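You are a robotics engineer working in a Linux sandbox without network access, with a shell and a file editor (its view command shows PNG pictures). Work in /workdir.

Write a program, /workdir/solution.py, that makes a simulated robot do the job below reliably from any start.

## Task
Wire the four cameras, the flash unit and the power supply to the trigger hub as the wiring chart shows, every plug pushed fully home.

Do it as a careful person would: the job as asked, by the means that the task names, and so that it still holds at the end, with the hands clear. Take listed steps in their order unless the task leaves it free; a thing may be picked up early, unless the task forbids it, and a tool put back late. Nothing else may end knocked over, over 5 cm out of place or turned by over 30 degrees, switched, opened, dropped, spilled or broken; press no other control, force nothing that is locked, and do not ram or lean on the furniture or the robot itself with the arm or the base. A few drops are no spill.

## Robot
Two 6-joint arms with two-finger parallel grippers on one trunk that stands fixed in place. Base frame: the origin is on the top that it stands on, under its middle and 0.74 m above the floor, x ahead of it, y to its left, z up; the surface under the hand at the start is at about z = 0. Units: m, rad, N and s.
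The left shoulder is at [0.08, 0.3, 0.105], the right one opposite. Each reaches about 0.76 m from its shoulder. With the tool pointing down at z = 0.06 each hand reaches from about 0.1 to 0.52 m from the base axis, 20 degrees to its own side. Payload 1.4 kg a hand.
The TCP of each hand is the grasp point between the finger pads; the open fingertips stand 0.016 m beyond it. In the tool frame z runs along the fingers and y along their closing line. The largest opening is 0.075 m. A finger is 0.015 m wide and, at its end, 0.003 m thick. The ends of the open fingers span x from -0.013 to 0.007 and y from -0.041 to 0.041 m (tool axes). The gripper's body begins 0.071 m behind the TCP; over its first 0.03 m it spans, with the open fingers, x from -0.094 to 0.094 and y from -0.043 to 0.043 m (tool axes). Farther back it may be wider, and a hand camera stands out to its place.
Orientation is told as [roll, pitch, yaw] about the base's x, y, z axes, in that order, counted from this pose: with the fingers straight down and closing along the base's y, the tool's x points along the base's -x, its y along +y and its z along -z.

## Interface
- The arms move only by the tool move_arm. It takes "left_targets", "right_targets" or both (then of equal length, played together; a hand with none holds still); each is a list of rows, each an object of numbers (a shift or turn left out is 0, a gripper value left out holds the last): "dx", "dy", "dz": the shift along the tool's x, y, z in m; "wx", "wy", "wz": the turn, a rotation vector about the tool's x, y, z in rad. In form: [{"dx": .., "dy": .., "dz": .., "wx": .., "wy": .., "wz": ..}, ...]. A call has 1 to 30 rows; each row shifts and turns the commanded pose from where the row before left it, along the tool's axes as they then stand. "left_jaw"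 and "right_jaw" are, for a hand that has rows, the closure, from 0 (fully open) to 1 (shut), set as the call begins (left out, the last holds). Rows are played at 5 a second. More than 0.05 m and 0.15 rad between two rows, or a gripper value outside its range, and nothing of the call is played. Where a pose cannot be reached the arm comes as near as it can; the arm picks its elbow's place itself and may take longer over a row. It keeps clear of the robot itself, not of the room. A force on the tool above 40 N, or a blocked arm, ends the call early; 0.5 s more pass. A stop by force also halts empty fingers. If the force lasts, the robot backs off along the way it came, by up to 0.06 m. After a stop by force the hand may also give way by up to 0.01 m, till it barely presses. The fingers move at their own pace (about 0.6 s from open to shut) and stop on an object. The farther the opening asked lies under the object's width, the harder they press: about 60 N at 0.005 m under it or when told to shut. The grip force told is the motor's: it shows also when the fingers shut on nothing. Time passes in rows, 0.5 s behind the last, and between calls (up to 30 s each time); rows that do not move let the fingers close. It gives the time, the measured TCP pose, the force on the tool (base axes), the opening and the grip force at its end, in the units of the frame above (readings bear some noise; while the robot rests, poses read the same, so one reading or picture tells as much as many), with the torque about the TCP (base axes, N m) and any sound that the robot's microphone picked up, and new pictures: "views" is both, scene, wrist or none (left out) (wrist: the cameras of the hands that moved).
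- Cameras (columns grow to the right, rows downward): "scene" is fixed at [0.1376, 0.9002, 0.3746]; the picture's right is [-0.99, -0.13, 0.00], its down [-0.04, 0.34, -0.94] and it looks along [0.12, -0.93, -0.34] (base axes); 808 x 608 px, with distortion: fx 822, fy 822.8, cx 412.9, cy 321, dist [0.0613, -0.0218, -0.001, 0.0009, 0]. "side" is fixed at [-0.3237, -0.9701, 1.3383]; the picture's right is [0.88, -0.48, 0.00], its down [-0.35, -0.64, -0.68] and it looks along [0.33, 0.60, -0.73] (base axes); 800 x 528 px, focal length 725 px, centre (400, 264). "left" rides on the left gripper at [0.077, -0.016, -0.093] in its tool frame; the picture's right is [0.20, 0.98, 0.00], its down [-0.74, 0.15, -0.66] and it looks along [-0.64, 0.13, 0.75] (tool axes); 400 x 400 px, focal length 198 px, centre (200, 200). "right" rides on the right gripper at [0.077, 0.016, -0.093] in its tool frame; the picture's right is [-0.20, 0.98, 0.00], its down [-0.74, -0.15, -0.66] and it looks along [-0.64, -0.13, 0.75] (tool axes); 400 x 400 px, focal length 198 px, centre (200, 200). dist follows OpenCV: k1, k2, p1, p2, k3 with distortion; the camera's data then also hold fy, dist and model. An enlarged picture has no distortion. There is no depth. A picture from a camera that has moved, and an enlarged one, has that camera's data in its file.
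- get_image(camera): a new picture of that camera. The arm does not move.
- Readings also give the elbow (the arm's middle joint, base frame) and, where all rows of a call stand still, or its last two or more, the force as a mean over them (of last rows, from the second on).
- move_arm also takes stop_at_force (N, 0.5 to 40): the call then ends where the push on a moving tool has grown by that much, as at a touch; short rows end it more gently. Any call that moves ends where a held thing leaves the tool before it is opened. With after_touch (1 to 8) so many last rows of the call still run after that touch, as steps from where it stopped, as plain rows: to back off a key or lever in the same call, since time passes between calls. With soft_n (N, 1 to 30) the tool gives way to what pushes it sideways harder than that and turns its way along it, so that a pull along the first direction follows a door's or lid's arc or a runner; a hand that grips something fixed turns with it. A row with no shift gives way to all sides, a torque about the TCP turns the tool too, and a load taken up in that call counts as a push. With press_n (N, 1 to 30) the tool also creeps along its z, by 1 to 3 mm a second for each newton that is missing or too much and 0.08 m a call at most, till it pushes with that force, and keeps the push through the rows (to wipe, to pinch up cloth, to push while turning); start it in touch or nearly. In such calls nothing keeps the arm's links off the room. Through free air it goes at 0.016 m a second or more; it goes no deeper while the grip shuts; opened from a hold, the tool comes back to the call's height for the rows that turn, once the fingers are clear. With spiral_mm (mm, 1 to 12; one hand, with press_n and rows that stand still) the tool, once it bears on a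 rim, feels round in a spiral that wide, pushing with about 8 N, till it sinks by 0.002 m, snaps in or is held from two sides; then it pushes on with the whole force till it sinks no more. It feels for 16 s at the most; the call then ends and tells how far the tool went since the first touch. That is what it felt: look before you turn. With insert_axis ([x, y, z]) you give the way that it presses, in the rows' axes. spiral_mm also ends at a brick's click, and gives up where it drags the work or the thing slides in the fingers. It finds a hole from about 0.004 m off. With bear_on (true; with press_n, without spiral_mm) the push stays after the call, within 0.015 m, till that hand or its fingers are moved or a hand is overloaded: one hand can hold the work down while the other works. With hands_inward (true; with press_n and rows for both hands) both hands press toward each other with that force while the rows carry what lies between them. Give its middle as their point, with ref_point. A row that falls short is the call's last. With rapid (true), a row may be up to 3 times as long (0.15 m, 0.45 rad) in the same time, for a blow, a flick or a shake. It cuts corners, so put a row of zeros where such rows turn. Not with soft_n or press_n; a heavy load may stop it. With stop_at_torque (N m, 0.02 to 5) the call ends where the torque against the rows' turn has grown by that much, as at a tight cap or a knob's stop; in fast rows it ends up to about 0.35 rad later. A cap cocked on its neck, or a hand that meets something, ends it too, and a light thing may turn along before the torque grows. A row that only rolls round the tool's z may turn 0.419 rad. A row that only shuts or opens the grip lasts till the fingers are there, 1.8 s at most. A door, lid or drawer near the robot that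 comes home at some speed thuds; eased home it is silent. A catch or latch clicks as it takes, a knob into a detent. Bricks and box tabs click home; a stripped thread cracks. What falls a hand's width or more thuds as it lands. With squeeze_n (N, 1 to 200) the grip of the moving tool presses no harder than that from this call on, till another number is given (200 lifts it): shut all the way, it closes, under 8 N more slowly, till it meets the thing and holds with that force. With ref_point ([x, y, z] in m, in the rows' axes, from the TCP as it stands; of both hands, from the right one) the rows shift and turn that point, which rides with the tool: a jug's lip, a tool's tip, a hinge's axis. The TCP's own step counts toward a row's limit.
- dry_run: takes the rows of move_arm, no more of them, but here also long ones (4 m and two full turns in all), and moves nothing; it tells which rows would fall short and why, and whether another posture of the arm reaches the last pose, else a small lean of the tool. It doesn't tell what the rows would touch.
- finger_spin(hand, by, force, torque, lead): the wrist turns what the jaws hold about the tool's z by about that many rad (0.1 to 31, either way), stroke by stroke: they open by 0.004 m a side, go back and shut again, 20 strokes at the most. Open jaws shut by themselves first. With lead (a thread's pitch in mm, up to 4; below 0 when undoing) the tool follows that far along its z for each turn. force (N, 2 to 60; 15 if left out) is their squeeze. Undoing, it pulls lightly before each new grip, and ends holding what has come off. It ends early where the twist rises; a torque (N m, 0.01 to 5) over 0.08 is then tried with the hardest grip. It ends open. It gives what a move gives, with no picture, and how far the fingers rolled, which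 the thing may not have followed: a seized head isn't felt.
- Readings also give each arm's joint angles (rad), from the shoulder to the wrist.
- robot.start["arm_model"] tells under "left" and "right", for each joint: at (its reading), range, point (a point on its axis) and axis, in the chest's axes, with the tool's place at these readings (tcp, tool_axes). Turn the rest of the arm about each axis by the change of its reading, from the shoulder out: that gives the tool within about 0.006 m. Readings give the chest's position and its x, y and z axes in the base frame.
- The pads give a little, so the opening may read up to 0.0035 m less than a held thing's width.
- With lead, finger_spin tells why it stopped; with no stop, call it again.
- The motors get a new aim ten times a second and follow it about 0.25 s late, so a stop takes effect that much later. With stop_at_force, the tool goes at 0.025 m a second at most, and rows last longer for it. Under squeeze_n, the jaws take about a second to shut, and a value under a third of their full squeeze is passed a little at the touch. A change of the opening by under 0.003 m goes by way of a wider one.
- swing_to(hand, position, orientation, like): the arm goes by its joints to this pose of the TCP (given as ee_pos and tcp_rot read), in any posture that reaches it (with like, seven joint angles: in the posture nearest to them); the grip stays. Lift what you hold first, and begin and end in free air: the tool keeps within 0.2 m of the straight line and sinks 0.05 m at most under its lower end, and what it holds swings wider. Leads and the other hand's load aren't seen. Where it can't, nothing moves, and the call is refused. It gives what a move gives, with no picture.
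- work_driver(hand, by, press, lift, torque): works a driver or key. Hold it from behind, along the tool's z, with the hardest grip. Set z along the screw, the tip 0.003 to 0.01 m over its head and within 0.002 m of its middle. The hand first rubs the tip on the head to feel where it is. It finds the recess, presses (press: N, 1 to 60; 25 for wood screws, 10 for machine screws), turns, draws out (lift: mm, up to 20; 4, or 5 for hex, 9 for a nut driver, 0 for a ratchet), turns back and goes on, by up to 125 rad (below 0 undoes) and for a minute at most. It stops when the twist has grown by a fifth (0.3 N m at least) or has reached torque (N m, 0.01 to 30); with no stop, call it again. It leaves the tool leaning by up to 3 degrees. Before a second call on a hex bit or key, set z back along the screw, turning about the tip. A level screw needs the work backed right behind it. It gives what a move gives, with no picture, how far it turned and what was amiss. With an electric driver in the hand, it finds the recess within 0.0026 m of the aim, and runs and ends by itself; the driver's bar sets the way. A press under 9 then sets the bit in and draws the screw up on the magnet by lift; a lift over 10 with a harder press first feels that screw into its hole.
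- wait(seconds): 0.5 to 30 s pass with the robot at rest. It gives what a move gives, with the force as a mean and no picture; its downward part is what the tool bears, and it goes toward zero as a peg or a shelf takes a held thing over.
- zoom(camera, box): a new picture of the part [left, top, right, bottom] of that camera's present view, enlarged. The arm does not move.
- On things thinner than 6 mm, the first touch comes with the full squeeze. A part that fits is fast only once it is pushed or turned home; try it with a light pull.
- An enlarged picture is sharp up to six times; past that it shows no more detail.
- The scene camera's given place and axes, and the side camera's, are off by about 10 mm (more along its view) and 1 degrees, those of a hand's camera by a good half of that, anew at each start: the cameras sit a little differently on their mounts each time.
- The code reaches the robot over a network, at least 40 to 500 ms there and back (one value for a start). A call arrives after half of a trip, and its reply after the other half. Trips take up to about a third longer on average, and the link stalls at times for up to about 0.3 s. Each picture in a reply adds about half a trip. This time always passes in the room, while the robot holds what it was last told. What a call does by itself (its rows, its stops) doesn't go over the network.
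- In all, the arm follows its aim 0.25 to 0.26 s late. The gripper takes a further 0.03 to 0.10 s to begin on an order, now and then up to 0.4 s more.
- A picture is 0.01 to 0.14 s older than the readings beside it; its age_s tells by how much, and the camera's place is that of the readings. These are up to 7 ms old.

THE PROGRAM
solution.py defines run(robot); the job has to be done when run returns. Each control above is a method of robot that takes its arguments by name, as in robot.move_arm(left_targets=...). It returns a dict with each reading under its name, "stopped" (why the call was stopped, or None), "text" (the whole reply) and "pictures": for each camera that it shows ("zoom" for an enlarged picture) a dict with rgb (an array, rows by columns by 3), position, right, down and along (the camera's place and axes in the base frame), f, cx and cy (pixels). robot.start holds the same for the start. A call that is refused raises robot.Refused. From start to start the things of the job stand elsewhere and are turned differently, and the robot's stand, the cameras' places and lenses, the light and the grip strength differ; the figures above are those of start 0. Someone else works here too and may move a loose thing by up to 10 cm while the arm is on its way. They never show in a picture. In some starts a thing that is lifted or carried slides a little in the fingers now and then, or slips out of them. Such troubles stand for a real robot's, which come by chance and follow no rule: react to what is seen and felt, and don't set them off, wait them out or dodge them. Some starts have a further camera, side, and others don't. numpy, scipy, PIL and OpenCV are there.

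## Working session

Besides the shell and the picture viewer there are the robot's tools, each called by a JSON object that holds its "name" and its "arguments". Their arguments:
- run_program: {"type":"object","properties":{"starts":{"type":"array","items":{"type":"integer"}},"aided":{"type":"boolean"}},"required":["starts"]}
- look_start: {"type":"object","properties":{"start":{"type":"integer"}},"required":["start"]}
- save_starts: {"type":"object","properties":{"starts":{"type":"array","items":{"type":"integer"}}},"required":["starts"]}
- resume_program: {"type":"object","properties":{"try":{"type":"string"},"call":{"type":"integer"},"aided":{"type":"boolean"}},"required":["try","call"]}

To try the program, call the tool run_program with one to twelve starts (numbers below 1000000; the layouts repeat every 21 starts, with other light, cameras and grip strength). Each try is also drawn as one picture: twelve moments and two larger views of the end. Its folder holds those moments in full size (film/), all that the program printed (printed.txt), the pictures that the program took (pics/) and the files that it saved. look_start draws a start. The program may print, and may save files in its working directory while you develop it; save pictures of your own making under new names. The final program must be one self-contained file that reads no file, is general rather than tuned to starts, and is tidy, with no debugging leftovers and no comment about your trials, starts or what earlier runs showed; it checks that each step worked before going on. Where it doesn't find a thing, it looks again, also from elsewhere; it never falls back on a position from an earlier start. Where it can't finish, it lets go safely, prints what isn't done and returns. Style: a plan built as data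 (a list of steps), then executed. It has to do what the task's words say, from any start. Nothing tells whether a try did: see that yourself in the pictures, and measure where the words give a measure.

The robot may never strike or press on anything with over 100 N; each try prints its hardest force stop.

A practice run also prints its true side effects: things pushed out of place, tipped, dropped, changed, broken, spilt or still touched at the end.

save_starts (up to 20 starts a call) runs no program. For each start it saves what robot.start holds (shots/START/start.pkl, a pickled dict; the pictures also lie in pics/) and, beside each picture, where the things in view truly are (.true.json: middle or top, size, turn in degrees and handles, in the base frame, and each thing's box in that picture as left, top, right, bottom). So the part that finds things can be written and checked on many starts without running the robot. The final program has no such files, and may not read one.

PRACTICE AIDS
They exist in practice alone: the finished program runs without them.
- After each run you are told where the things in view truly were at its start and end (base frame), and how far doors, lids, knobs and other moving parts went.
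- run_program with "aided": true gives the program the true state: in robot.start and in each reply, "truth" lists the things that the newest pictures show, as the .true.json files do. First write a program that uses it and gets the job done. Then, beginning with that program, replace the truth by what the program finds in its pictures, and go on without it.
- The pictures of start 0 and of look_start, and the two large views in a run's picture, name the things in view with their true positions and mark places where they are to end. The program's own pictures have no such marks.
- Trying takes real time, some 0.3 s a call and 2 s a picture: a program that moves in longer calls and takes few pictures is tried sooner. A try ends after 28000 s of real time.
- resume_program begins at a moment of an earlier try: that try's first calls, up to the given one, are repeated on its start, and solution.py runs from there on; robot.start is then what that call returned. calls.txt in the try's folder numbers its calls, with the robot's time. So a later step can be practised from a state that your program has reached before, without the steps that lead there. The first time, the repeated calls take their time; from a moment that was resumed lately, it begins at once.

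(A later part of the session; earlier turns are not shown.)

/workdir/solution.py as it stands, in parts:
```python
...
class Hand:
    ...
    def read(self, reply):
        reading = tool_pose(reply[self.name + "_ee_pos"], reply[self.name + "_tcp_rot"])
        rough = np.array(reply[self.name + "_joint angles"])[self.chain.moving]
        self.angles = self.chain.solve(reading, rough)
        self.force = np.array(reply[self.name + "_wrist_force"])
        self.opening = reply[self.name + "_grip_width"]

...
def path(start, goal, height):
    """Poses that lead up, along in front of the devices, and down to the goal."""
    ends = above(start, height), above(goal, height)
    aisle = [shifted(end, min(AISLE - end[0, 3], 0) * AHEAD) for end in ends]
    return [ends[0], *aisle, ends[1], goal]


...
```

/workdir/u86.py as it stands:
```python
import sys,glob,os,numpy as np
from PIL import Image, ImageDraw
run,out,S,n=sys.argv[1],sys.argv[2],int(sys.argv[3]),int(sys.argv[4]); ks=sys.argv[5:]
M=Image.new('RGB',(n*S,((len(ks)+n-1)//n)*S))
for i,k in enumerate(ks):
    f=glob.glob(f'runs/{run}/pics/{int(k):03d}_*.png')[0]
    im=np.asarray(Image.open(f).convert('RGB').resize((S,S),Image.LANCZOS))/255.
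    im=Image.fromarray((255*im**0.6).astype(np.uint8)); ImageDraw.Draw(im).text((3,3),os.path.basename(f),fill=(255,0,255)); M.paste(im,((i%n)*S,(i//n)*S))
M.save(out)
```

View /workdir/v/f.png

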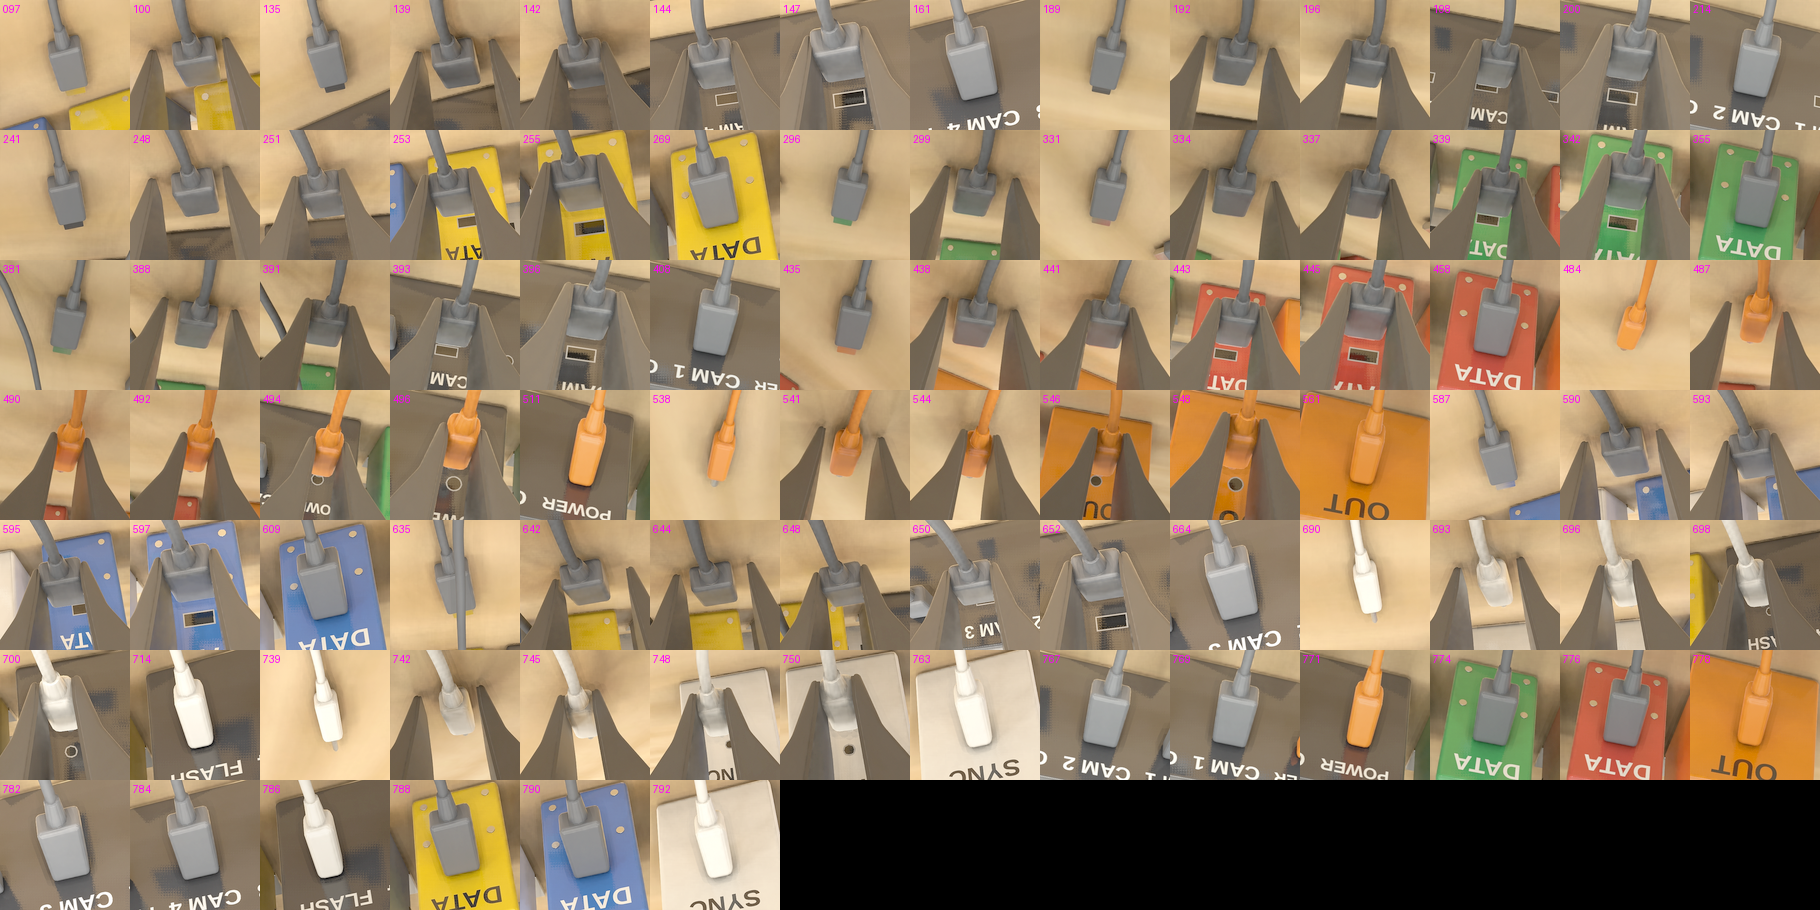

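View /workdir/v/g.png

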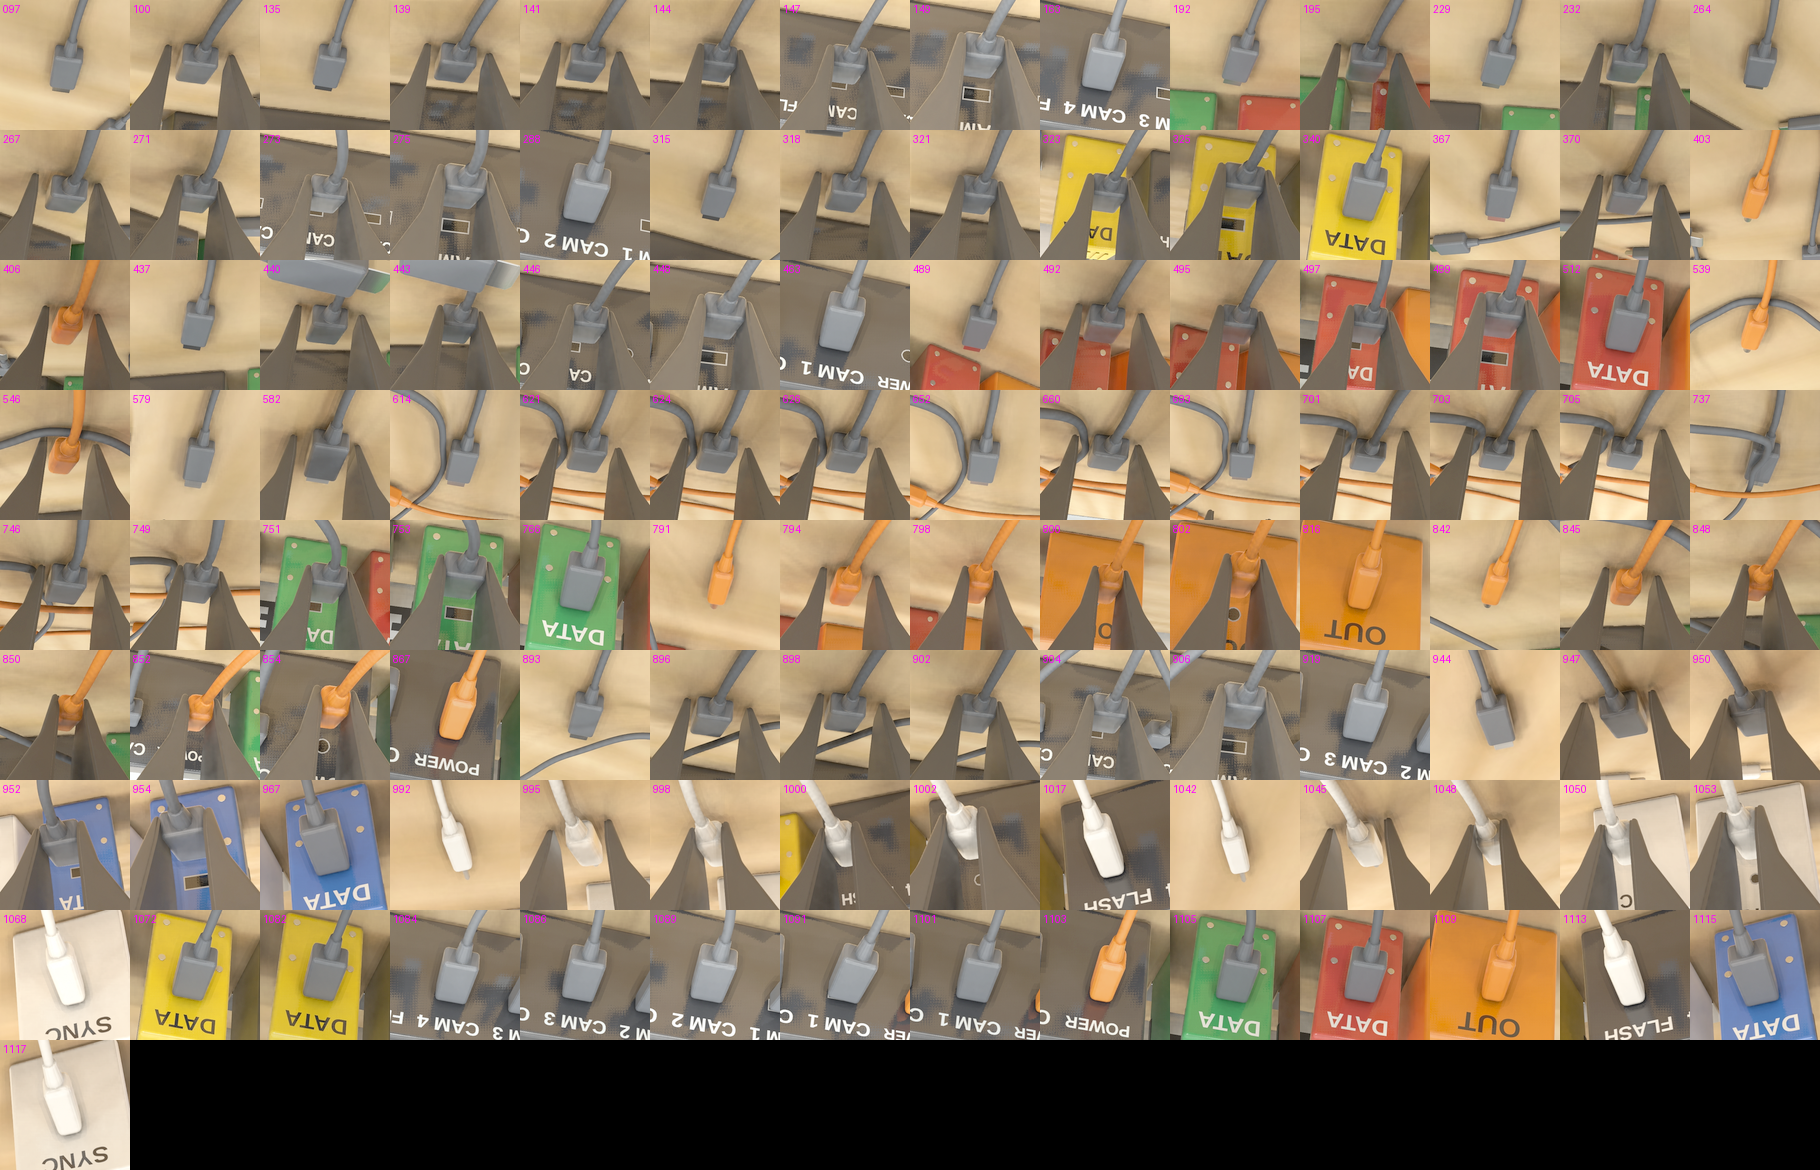

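```bash
cd /workdir && python u86.py 047_start4001 v/f.png 600 3 269 788 771; python u86.py 047_start3007 v/g.png 400 4 614 621 624 626 652 660 693 701 703 705 737 746; sed -n '1130,1254p' solution.py; python - <<'EOF'
import glob,os
d='runs/047_start3007'
fs=sorted(glob.glob(d+'/pics/*_zoom.png'),key=lambda f:int(os.path.basename(f).split('_')[0]))
ids=[int(os.path.basename(f).split('_')[0]) for f in fs]
L=open(d+'/calls.txt').read().splitlines()
z=[i for i,l in enumerate(L) if 'zoom' in l]
for i,k in zip(z,ids): L[i]+=f' #{k}'
a,b=z[ids.index(652)],z[ids.index(737)]
print(' | '.join(L[a:b+1]))
EOF
```

```text
    def part_cables(self, pose, tool, back, across):
        """Come down clear of the hanging cables and push them off the plug, first sideways and then ahead."""
        hand, width = self.hand, self.kind.width + FINGER_ROOM
        top = apply(pose, plug_parts(self.kind)[0])[:, 2].max()
        back = unit(back) * max(np.linalg.norm(back) - 0.02, 0)  # the fingers are shorter than a plug
        over = shifted(tool, back + (top + 0.003 - apply(tool, FINGERTIP)[2]) * UP)
        hand.grip(0)
        hand.glide(shifted(tool, HOVER + back + across), shifted(over, across), over, step=0.01)
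        if back.any():
            hand.grip(width + 0.006)
            hand.move(shifted(tool, back + 0.005 * UP), shifted(tool, 0.005 * UP), step=0.008)
        hand.grip(width)

    def take(self, pose, grasp, side_step, crossed, leeway):
        """Close the fingers on the plug below the hand and lift it, by way of a side step if there is one.

        leeway is by how much the fingers may be stopped above their place.
        """
        hand, tool = self.hand, grasp.tool(self.kind)

        def resting(pose):
            """The level pose that is as high as the plug where the fingers hold it."""
            rise = np.clip(-0.02 * pose[2, 0], self.kind.height / 2 - 0.0015 - pose[2, 3], 0.005)
            return shifted(level(pose), rise * UP)

        if side_step:
            self.part_cables(pose, resting(pose) @ tool, *side_step)
        beyond = np.zeros(3)
        for _ in range(3):
            goal = resting(pose) @ tool
            hand.glide(shifted(goal, beyond), step=0.02)
            beyond = np.clip(beyond + 0.8 * (goal - hand.pose)[:3, 3], -0.005, 0.005)
            view = self.look(pose)
            seen, fit = fit_plug([view], self.kind, pose, (0.002, 0.002, 0.0015, 0.1, 0.04, 0.06))
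            pose = seen if fit > 0.3 else pose
            off = (inverse(resting(pose)) @ hand.pose @ inverse(tool))[:3, 3]
            if np.linalg.norm(off * (1, 0.6, 1)) < 0.0025:
                break
        else:
            if np.any(np.abs(off) > (0.008, 0.008, 0.0055)) or off[2] > leeway:
                raise Trouble("something is in the fingers' way")
        self.held = inverse(tool) @ frame(-off * (1, 0, 1))
        hand.grip(0)
        if hand.opening > self.kind.width + 0.5 * MM:
            self.take_higher()
        if not EMPTY < hand.opening < self.kind.width + 0.5 * MM:
            raise Trouble("the fingers did not get hold of the plug alone")
        self.lift(resting(pose), side_step, crossed)

    def lift(self, pose, side_step, crossed):
        """Lift the held plug from a pose. One that is crossed by a cable is first drawn out from under it."""
        back, across = side_step or np.zeros((2, 3))
        drawn, shifts = -0.035 * pose[:3, 0], [LIFT]
        tool = pose @ inverse(self.held)
        if crossed and np.linalg.norm(back) < 0.03 and self.hand.can_reach([shifted(tool, drawn + 0.2 * LIFT)]):
            back, shifts = drawn, [drawn + 0.2 * LIFT, drawn + LIFT]
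        if side_step:
            shifts += [back + LIFT, back + across + LIFT + min(AISLE - self.tip[0] - back[0], 0) * AHEAD]
        self.hand.move(*(shifted(tool, shift) for shift in shifts), step=0.01)

    def take_higher(self):
        """Close the fingers again, over a cable that lies beside the plug."""
        hand = self.hand
        plug = hand.pose @ self.held
        hand.grip(hand.opening + 0.006)
        hand.glide(shifted(hand.pose, 0.005 * UP))
        self.held = inverse(hand.pose) @ plug
        hand.grip(0)

    def holds(self, width):
        return abs(self.hand.opening - width + 1.2 * MM) < 1.3 * MM

    def slide(self, view=None):
        """By how much a view shows the plug to have moved in the fingers."""
        view = view or self.look(self.hand.pose @ self.held)
        fits = [fit_plug([view], self.kind, view.tool @ self.held @ nudge([x * MM, 0, z * MM, 0, tilt, 0]),
                         (0.002, 0.0004, 0.002, 0.015, 0.05, 0.01)) for x, z, tilt in SLIDES]
        pose, _ = max(fits, key=lambda option: option[1] + 0.1 * (option is fits[0]))
        return inverse(view.tool @ self.held) @ pose

    def measure_held(self, view=None):
        """Find out how the plug sits in the fingers."""
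        def size(slide):
            return np.linalg.norm(slide[:3, 3]) + 0.015 * np.linalg.norm(turn_vector(slide))

        if not self.holds(self.kind.width):
            raise Trouble("the fingers do not hold the plug by its sides")
        slide, higher = self.slide(view), shifted(self.hand.pose, 0.015 * UP)
        if size(slide) > 0.0022 and self.hand.route([higher]):  # edges behind the plug may have misled the fit
            self.hand.move(higher, step=0.01)
            slide = min(slide, self.slide(), key=size)
        self.held = self.held @ slide

    def carry(self, pose):
        """Bring the held plug to a pose."""
        self.hand.move(*path(self.hand.pose, pose @ inverse(self.held), CARRY_HEIGHT), step=0.025)

    def lay_down(self, pose):
        """Bring the lifted plug to a pose on the table near by."""
        goal = shifted(pose, 0.002 * UP) @ inverse(self.held)
        self.hand.move(shifted(goal, LIFT), goal, step=0.012)

    def put_back(self, lifted):
        """Take the plug, if it is still held, back down to where the hand had just lifted it."""
        if self.hand.opening > EMPTY:
            way = path(self.hand.pose, lifted, CARRY_HEIGHT) if self.hand.pose[2, 3] > 0.035 else []
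            self.hand.move(*way, shifted(lifted, -0.8 * LIFT), step=0.025)

    def lay_flat(self, first_side, filled):
        """Tip a lifted plug that stood on its narrow side so far that it falls flat when it is let go."""
        plug = self.hand.pose @ self.held
        for side in (first_side, -first_side):
            goals = [shifted(plug, height * UP) @ frame(rotation=turn(roll * side * AHEAD)) @ inverse(self.held)
                     for height, roll in ((0.013, 0), (0.013, 0.8), (0, 0.8))]
            if clearance(goals[-1], 0.03, filled) > 0.002 and self.hand.can_reach(goals):
                self.hand.move(*goals, step=0.012)
                return True
        return False

    def let_go(self):
        """Open the fingers a little and draw them back."""
        hand, self.held = self.hand, None
        hand.grip(min(hand.opening + FINGER_ROOM, 0.035))
        hand.move(shifted(hand.pose, -0.03 * hand.pose[:3, 2]), step=0.02)

598 946.4 s zoom #652 | 599 946.8 s dry_run | 600 947.0 s dry_run | 601 949.3 s move_arm | 602 954.5 s move_arm | 603 956.8 s move_arm | 604 960.2 s move_arm | 605 960.4 s zoom #660 | 606 961.4 s move_arm | 607 963.7 s move_arm | 608 964.8 s move_arm | 609 965.8 s move_arm | 610 969.2 s move_arm | 611 971.9 s move_arm | 612 972.1 s get_image | 613 973.8 s move_arm | 614 973.9 s get_image | 615 975.6 s move_arm | 616 975.8 s get_image | 617 977.5 s move_arm | 618 977.6 s get_image | 619 978.5 s move_arm | 620 981.2 s move_arm | 621 983.9 s move_arm | 622 984.0 s get_image | 623 985.8 s move_arm | 624 985.9 s get_image | 625 987.6 s move_arm | 626 987.8 s get_image | 627 989.5 s move_arm | 628 989.7 s get_image | 629 990.6 s move_arm | 630 993.2 s move_arm | 631 993.8 s dry_run | 632 994.0 s dry_run | 633 994.2 s dry_run | 634 994.4 s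 dry_run | 635 994.5 s dry_run | 636 1001.2 s move_arm | 637 1002.1 s move_arm | 638 1002.2 s zoom #693 | 639 1002.6 s dry_run | 640 1002.8 s dry_run | 641 1005.1 s move_arm | 642 1010.2 s move_arm | 643 1012.4 s move_arm | 644 1015.9 s move_arm | 645 1016.0 s zoom #701 | 646 1019.6 s move_arm | 647 1019.8 s zoom #703 | 648 1023.3 s move_arm | 649 1023.4 s zoom #705 | 650 1025.8 s move_arm | 651 1025.9 s dry_run | 652 1028.0 s move_arm | 653 1030.0 s move_arm | 654 1032.3 s move_arm | 655 1033.6 s move_arm | 656 1034.7 s move_arm | 657 1037.5 s move_arm | 658 1040.2 s move_arm | 659 1040.3 s get_image | 660 1042.0 s move_arm | 661 1042.1 s get_image | 662 1043.9 s move_arm | 663 1044.0 s get_image | 664 1045.8 s move_arm | 665 1046.0 s get_image | 666 1046.9 s move_arm | 667 1049.8 s move_arm | 668 1052.5 s move_arm | 669 1052.6 s get_image | 670 1054.3 s move_arm | 671 1054.5 s get_image | 672 1056.3 s move_arm | 673 1056.4 s get_image | 674 1058.2 s move_arm | 675 1058.3 s get_image | 676 1059.2 s move_arm | 677 1062.3 s move_arm | 678 1063.0 s dry_run | 679 1069.7 s move_arm | 680 1069.8 s zoom #737
```

View /workdir/v/f.png

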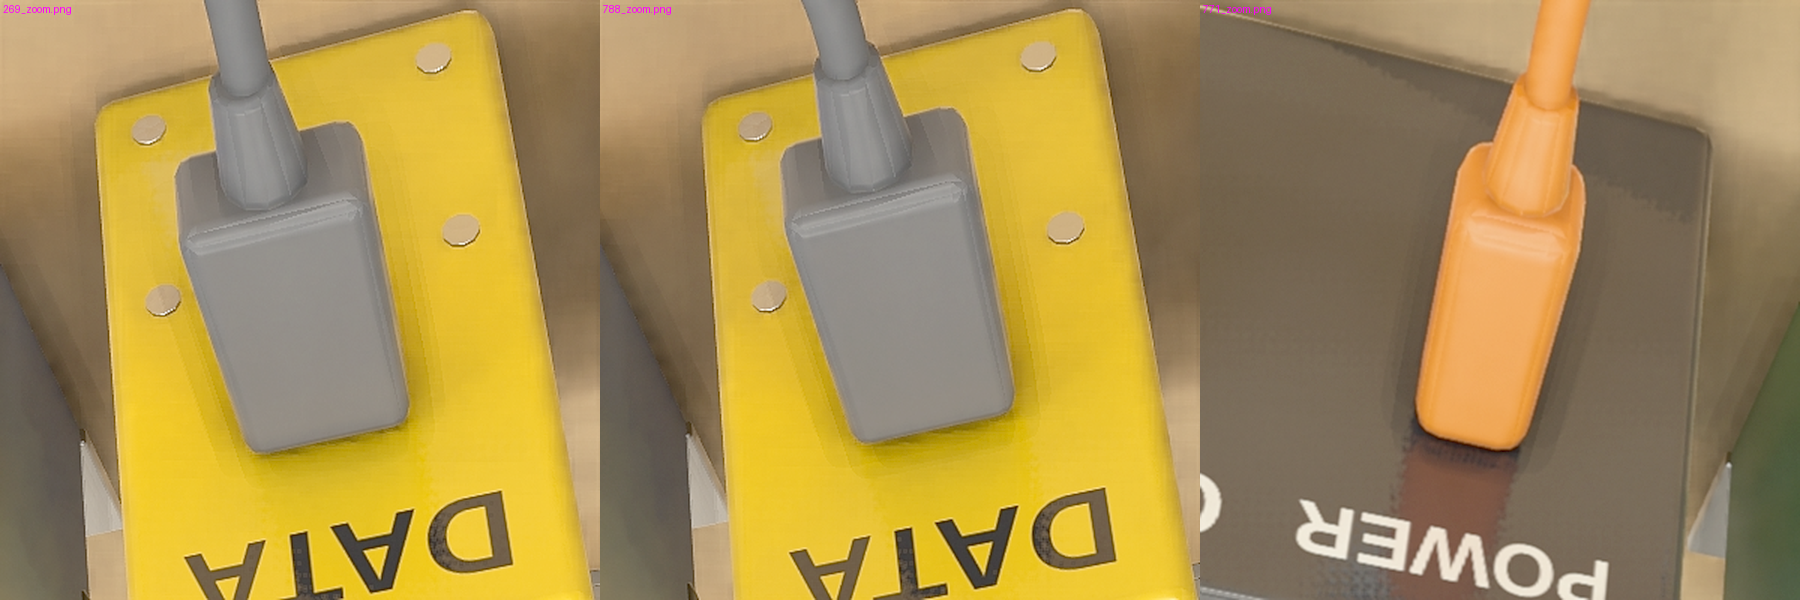

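View /workdir/v/g.png

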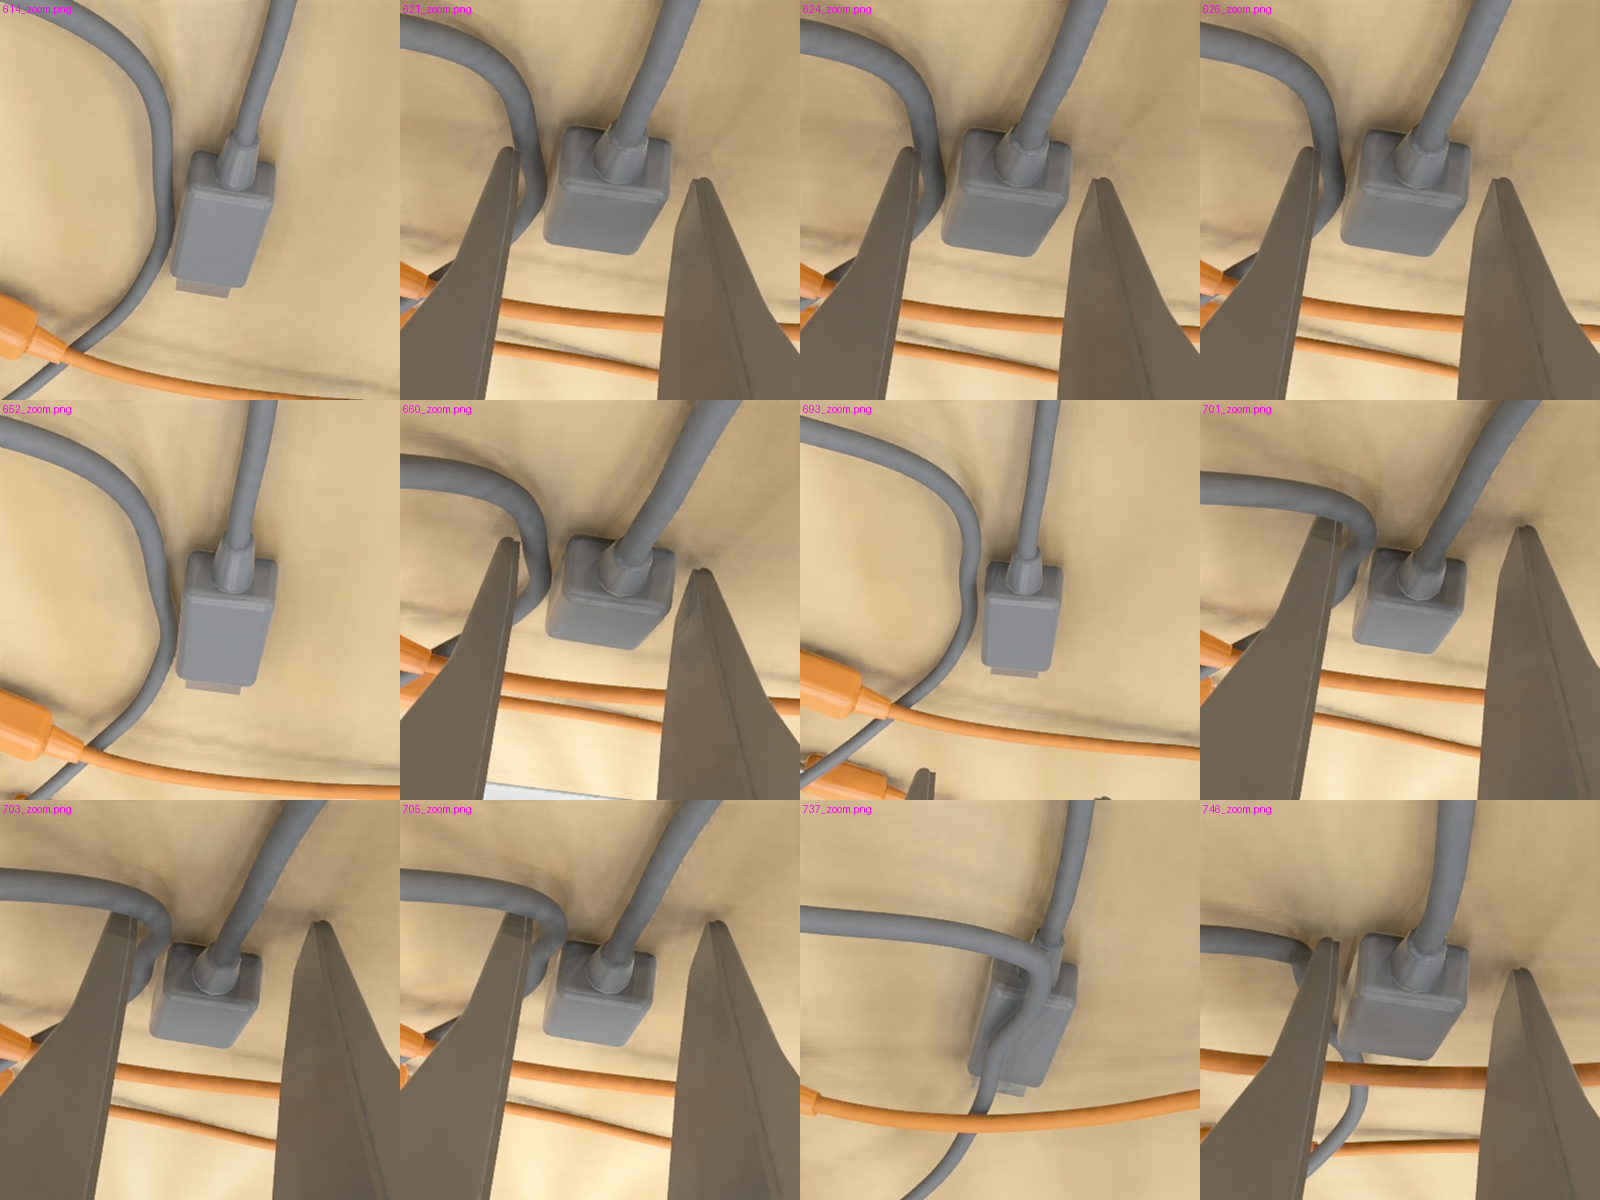

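```bash
cd /workdir && ls runs/041_start1014 runs/040_start* | head -30; grep -h "   seat" runs/041_start1014/dbg.txt | head -40; sed -n '168,216p' solution.py; grep -n "^def fit_plug" -B62 -A52 solution.py
```

```text
runs/040_start1000:
calls.txt
film.png
printed.txt
solution.py

runs/040_start1001:
calls.txt
film.png
printed.txt
solution.py

runs/040_start1002:
calls.txt
film.png
printed.txt
solution.py

runs/040_start1003:
calls.txt
film.png
printed.txt
solution.py

runs/040_start1004:
calls.txt
film.png
printed.txt
solution.py

   seat [ 0.3 20.9 50.2] [-0.7  0.2  0.1] [ 0.  -0.2 -1. ] 0.0 0.91
   seat [  0.1 -60.1  50.7] [-0.7  0.4  0.6] [0.2 0.4 0. ] 0.0 0.9
   seat [  0.6 166.3  50.1] [-1.1 -0.5  0.4] [-0.2 -0.1 -0.6] 0.0 0.79
   seat [  -1.  -227.5   50.7] [-0.2  0.3  0.6] [ 0.   0.  -0.4] 0.0 0.81
   seat [  0.8 -18.4  50.4] [-1.2 -0.8  0.1] [-0.4  0.5 -1.1] 0.0 0.9
   seat [   1.3 -164.7   50. ] [-2.  -0.4  0.9] [ 0.2 -0.2 -0.7] 0.0 0.89
   seat [ -0.3 -98.7  50.3] [ 0.2 -1.3  0.8] [0.2 0.8 0.1] 0.0 0.98
   seat [  -0.7 -299.4   50.9] [ 0.3  0.4 -0.8] [-0.3  0.5 -0. ] 0.0 0.67
   seat [ 0.2 61.  49.7] [-0.6 -0.   0.8] [-0.1 -0.2 -0.7] 0.0 0.91
   seat [  0.  229.4  49.9] [-0.7 -0.6  0.5] [-0.1 -0.1 -0.7] 0.0 0.88
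   seat [  2.3 102.1  49.3] [-1.2 -1.3 -0.2] [-0.3 -0.6 -1.1] 0.0 0.95
   seat [ -0.2 300.6  49.8] [-0.3 -0.3  0.2] [-0.1 -0.2 -0.5] 0.0 0.86
   seat [ -0.4 -19.3  50.4] [0.5 0.7 0. ] [-0.2  0.3  0.3] 0.9 0.9
   seat [-0.4 21.2 50.3] [0.5 0.4 0.1] [ 0.1 -0.4  0.2] 0.91 0.91
   seat [-0.4 60.9 50.4] [0.4 0.8 0. ] [-0.1 -0.  -0. ] 0.91 0.91
   seat [  1.1 100.8  49.1] [0.  0.6 0. ] [-0.2  0.1 -0.1] 0.95 0.96
   seat [ -0.5 165.8  50.5] [0.  0.2 0. ] [-0.2  0.3  0.3] 0.79 0.8
   seat [ -0.6 228.8  50.4] [-0.1 -0.6  0. ] [-0.1  0.1 -0.1] 0.88 0.89
   seat [ -0.5 300.2  50.1] [-0.5  0.9 -0. ] [0.1 0.1 0.1] 0.86 0.86
   seat [ -0.6 -59.7  51.3] [-0.7  0.2  0. ] [ 0.  -0.7 -0. ] 0.9 0.91
   seat [ -0.6 -59.7  51.3] [-0.4 -0.5  0.1] [-0.1  0.2  0.1] 0 0.91
   seat [  -0.2 -100.1   51. ] [-0.9  0.8 -0. ] [0.1 0.4 0.4] 0.98 0.98
   seat [  -0.7 -165.    50.8] [-0.4  0.5  0.1] [ 0.1  0.2 -0.2] 0.89 0.88
   seat [  -1.3 -227.2   51.4] [ 0.5 -0.4  0. ] [ 0.1  0.4 -0.4] 0.81 0.82
   seat [  -0.4 -299.    50.2] [ 0.1  0.1 -0. ] [-0.1  0.4  0.1] 0.67 0.66
        return np.sum(jacobian * wrench[..., None], axis=-2)

    def bend(self, angles):
        """By how much the links stand off the joints' readings."""
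        return self.errors[:6] + SAG * self.torques(angles, -HAND_WEIGHT * UP, HAND_CENTRE)

    def true_pose(self, angles):
        return self.base @ self.forward(angles + self.bend(angles))[0]

    def true_angles(self, goal, angles):
        """The joint readings, near the given ones, at which the tool truly stands at goal."""
        links = self.solve(inverse(self.base) @ goal, angles + self.errors[:6])
        return links - self.bend(links - self.bend(links))


class View:
    """A picture of a hand's camera, with the arm's state when it was taken."""

    def __init__(self, picture, chain, angles):
        self.rgb = np.ascontiguousarray(picture["rgb"])
        self.focal = picture["f"]
        self.centre = np.array([picture["cx"], picture["cy"]]) - 0.5
        self.chain, self.angles = chain, angles
        self.free = np.ones(self.rgb.shape[:2], np.float32)  # 0 where the gripper is in the way
        self.locate()

    def locate(self):
        self.tool = self.chain.true_pose(self.angles)
        self.pose = self.tool @ self.chain.mount
        self.eye = self.pose[:3, 3]

    def pixels(self, local):
        """Where points given in the camera's axes show."""
        return local[..., :2] / np.maximum(local[..., 2:], 1e-3) * self.focal + self.centre

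    def project(self, points):
        return self.pixels(apply(inverse(self.pose), points))

    def directions(self, pixels):
        """Unit rays through pixels, in the camera's axes."""
        flat = (np.asarray(pixels, float) - self.centre) / self.focal
        return unit(np.concatenate([flat, np.ones_like(flat[..., :1])], axis=-1))

    def unwarp(self, points):
        """The colours at a grid of points in space, and where they can be seen."""
        pixels = self.project(points).astype(np.float32)
        return (cv2.remap(self.rgb, pixels, None, cv2.INTER_LINEAR).astype(np.float32),
                cv2.remap(self.free, pixels, None, cv2.INTER_LINEAR) > 0.99)

850-        angles, costs = np.full(3, heading(plug.pose) + np.pi), np.zeros(3)
851-        arrivals = [(np.inf, None)] * len(others)
852-        for length in np.arange(step, CABLE_LENGTH + 0.05, step):
853-            angles = (angles[:, None] + bends).ravel()
854-            places = np.repeat(trails[:, -1], len(bends), 0) + step * np.c_[np.cos(angles), np.sin(angles)]
855-            costs = (costs[:, None] + 4 * bends ** 2).ravel() + 1 - self.at(cable, places)
856-            order = np.argsort(costs)
857-            cells = np.round(np.c_[places / 0.002, angles / 0.2]).astype(int)[order] @ (1, 1000, 10 ** 6)
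858-            best = order[np.sort(np.unique(cells, return_index=True)[1])[:300]]
859-            places, angles, costs = places[best], angles[best], costs[best]
860-            trails = np.concatenate([trails[best // len(bends)], places[:, None]], axis=1)
861-            for k, other in enumerate(others):
862-                totals = (costs + np.sum((places - other.tail[:2]) ** 2, axis=1) / 0.005 ** 2
863-                          + wrap(angles - heading(other.pose)) ** 2 / 0.4 ** 2 + ((length - CABLE_LENGTH) / 0.015) ** 2)
864-                if totals.min() < arrivals[k][0]:
865-                    arrivals[k] = totals.min(), trails[totals.argmin()]
866-        return arrivals
867-
868-
869-# ---------------------------------------------------------------- a plug seen from close by
870-
871-def plug_parts(kind):
872-    """Points whose hulls are a plug's body, strain relief, tip and the start of its cable."""
873-    def rings(*rings):
874-        turns = np.linspace(0, 2 * np.pi, 16, endpoint=False)
875-        return np.array([(x, r * np.cos(a), r * np.sin(a)) for x, r in rings for a in turns])
876-
877-    rounding, signs = kind.rounding, np.array(list(itertools.product((-1, 1), repeat=3)))
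878-    ball = rounding * unit(np.array(list(itertools.product((-1.0, 0.0, 1.0), repeat=3))))
879-    corners = signs * (np.array([BODY, kind.width, kind.height]) / 2 - rounding) - BODY / 2 * AHEAD
880-    tail = -BODY - RELIEF
881-    if kind is DATA:
882-        tip = signs * (kind.tip / 2, 6 * MM, 2.25 * MM) + kind.tip / 2 * AHEAD
883-    else:
884-        radius = (kind.hole[0] - 0.8 * MM) / 2
885-        tip = rings((0, radius), (kind.tip - radius, radius), (kind.tip, radius / 2))
886-    return ((corners[:, None] + ball).reshape(-1, 3), rings((-BODY, 3.7 * MM), (tail, 2.6 * MM)), tip,
887-            rings((tail, 2.5 * MM), (tail - 0.02, 6 * MM)))
888-
889-
890-def plug_outline(view, kind, pose):
891-    """Points on the outline of a plug's body and relief, with the outward normals in the picture."""
892-    hulls = []
893-    for part in plug_parts(kind):
894-        pixels = view.project(apply(pose, part))
895-        order = cv2.convexHull(pixels.astype(np.float32), returnPoints=False)[:, 0]
896-        edges = np.roll(pixels[order], -1, axis=0) - pixels[order]
897-        hulls.append((part[order], pixels[order], edges, unit(edges)[:, ::-1] * (1, -1)))
898-    points, normals = [], []
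899-    for (corners, _, edges, outward), covers, count in ((hulls[0], (1, 3), 120), (hulls[1], (0, 3), 40)):
900-        ends = np.r_[0, np.cumsum(np.linalg.norm(edges, axis=1))]
901-        where = np.interp((np.arange(count) + 0.5) / count * ends[-1], ends, np.arange(len(ends)))
902-        edge = where.astype(int)
903-        on_edge = corners[edge] + (where - edge)[:, None] * (np.roll(corners, -1, axis=0) - corners)[edge]
904-        pixels = view.project(apply(pose, on_edge))
905-        shown = np.all([np.sum((pixels[:, None] - hulls[k][1]) * hulls[k][3], axis=2).max(axis=1) > 1
906-                        for k in covers], axis=0)
907-        points.append(on_edge[shown])
908-        normals.append(outward[edge][shown])
909-    return np.concatenate(points), np.concatenate(normals)
910-
911-
912:def fit_plug(views, kind, guess, spread, reach=2.0):
913-    """Move a plug's outline onto the edges in the views. Gives its pose and how well that fits.
914-
915-    spread tells how far the guess may be off, along and about the plug's own axes;
916-    edges draw the outline from about reach mm away.
917-    """
918-    images = [cv2.GaussianBlur(np.log(view.rgb.astype(np.float32) + 15), (0, 0), 1.0) for view in views]
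919-    change, offsets = np.zeros(6), np.linspace(-2.5, 2.5, 41)
920-    for width in np.r_[np.geomspace(reach, 0.25, 14), 0.25, 0.25]:
921-        pose, rows, targets, weights, fits = guess @ nudge(change), [], [], [], []
922-        for view, image in zip(views, images):
923-            points, normals = plug_outline(view, kind, pose)
924-            pixels = view.project(apply(pose, points))
925-            scale = view.focal * MM / np.linalg.norm(pose[:3, 3] - view.eye)
926-            lines = (pixels[:, None] + normals[:, None] * (offsets * width * scale)[:, None]).astype(np.float32)
927-            free = cv2.remap(view.free, lines, None, cv2.INTER_LINEAR) > 0.99
928-            profile = cv2.remap(image, lines, None, cv2.INTER_LINEAR, borderMode=cv2.BORDER_REPLICATE)
929-            slope = np.linalg.norm(np.gradient(profile, offsets * width, axis=1), axis=2)
930-            edge = free * slope ** 2 / (slope ** 2 + 0.6 ** 2)
931-            pull = edge ** 2 * np.exp(-offsets ** 2 / 2)
932-            moves = [view.project(apply(guess @ nudge(change + 1e-5 * axis), points)) - pixels
933-                     for axis in np.eye(6)]
934-            rows.append(np.sum(np.array(moves) * normals, axis=2).T / 1e-5 / scale)
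935-            targets.append(pull @ offsets * width / (pull.sum(axis=1) + 1e-9))
936-            weights.append(free[:, 20] * pull.max(axis=1) / (pull.max(axis=1) + 0.1) / (0.5 + width) ** 2)
937-            fits.append(edge[free[:, 20], 16:25].max(axis=1))
938-        rows, targets, weights, fits = map(np.concatenate, (rows, targets, weights, fits))
939-        prior = 1 / np.square(spread)
940-        change = change + np.linalg.solve(rows.T * weights @ rows + np.diag(prior),
941-                                          rows.T @ (weights * targets) - prior * change)
942-    return guess @ nudge(change), float(fits.mean()) if len(fits) > 10 else 0.0
943-
944-
945-def find_plug(view, plug):
946-    """The pose of a loose plug in a close view of where it should be, or None."""
947-    kind, middle = plug.kind, plug.middle[:2]
948-    found = TableMap([view], middle - 0.055, middle + 0.055, 0.8 * MM, 0.007).plugs(kind, 0.3)
949-    guesses = [other.pose for other in found if np.linalg.norm(other.middle - plug.middle) < 0.025][:2]
950-    rolls = [(np.eye(4), 1.0)] + [(frame(0.003 * UP, turn(np.pi / 2 * AHEAD)), 0.8)] * (kind is DATA)
951-    colour = sum(lead_colours(view.rgb.astype(np.float32), view.free > 0.5).values())
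952-    inside = np.array(list(itertools.product(np.linspace(-0.9, -0.1, 9), *[np.linspace(-0.3, 0.3, 5)] * 2)))
953-    best, most = None, 0
954-    for guess, (roll, trust) in itertools.product(guesses + [level(plug.pose)], rolls):
955-        pose, fit = fit_plug([view], kind, guess @ roll, (0.003, 0.003, 0.002, 0.2, 0.08, 0.1), 3.0)
956-        pixels = view.project(apply(pose, inside * (BODY, kind.width, kind.height)))
957-        score = trust * fit * np.mean(ndimage.map_coordinates(colour, pixels.T[::-1], order=1) > 0.3) ** 3
958-        off = np.linalg.norm(apply(pose, -BODY / 2 * AHEAD) - plug.middle)
959-        if score > 0.2 and off < 0.025 and score / (1 + (off / 0.015) ** 2) > most:
960-            best, most = pose, score / (1 + (off / 0.015) ** 2)
961-    return best
962-
963-
964-def cable_evidence(view, plug, kind, points):
```

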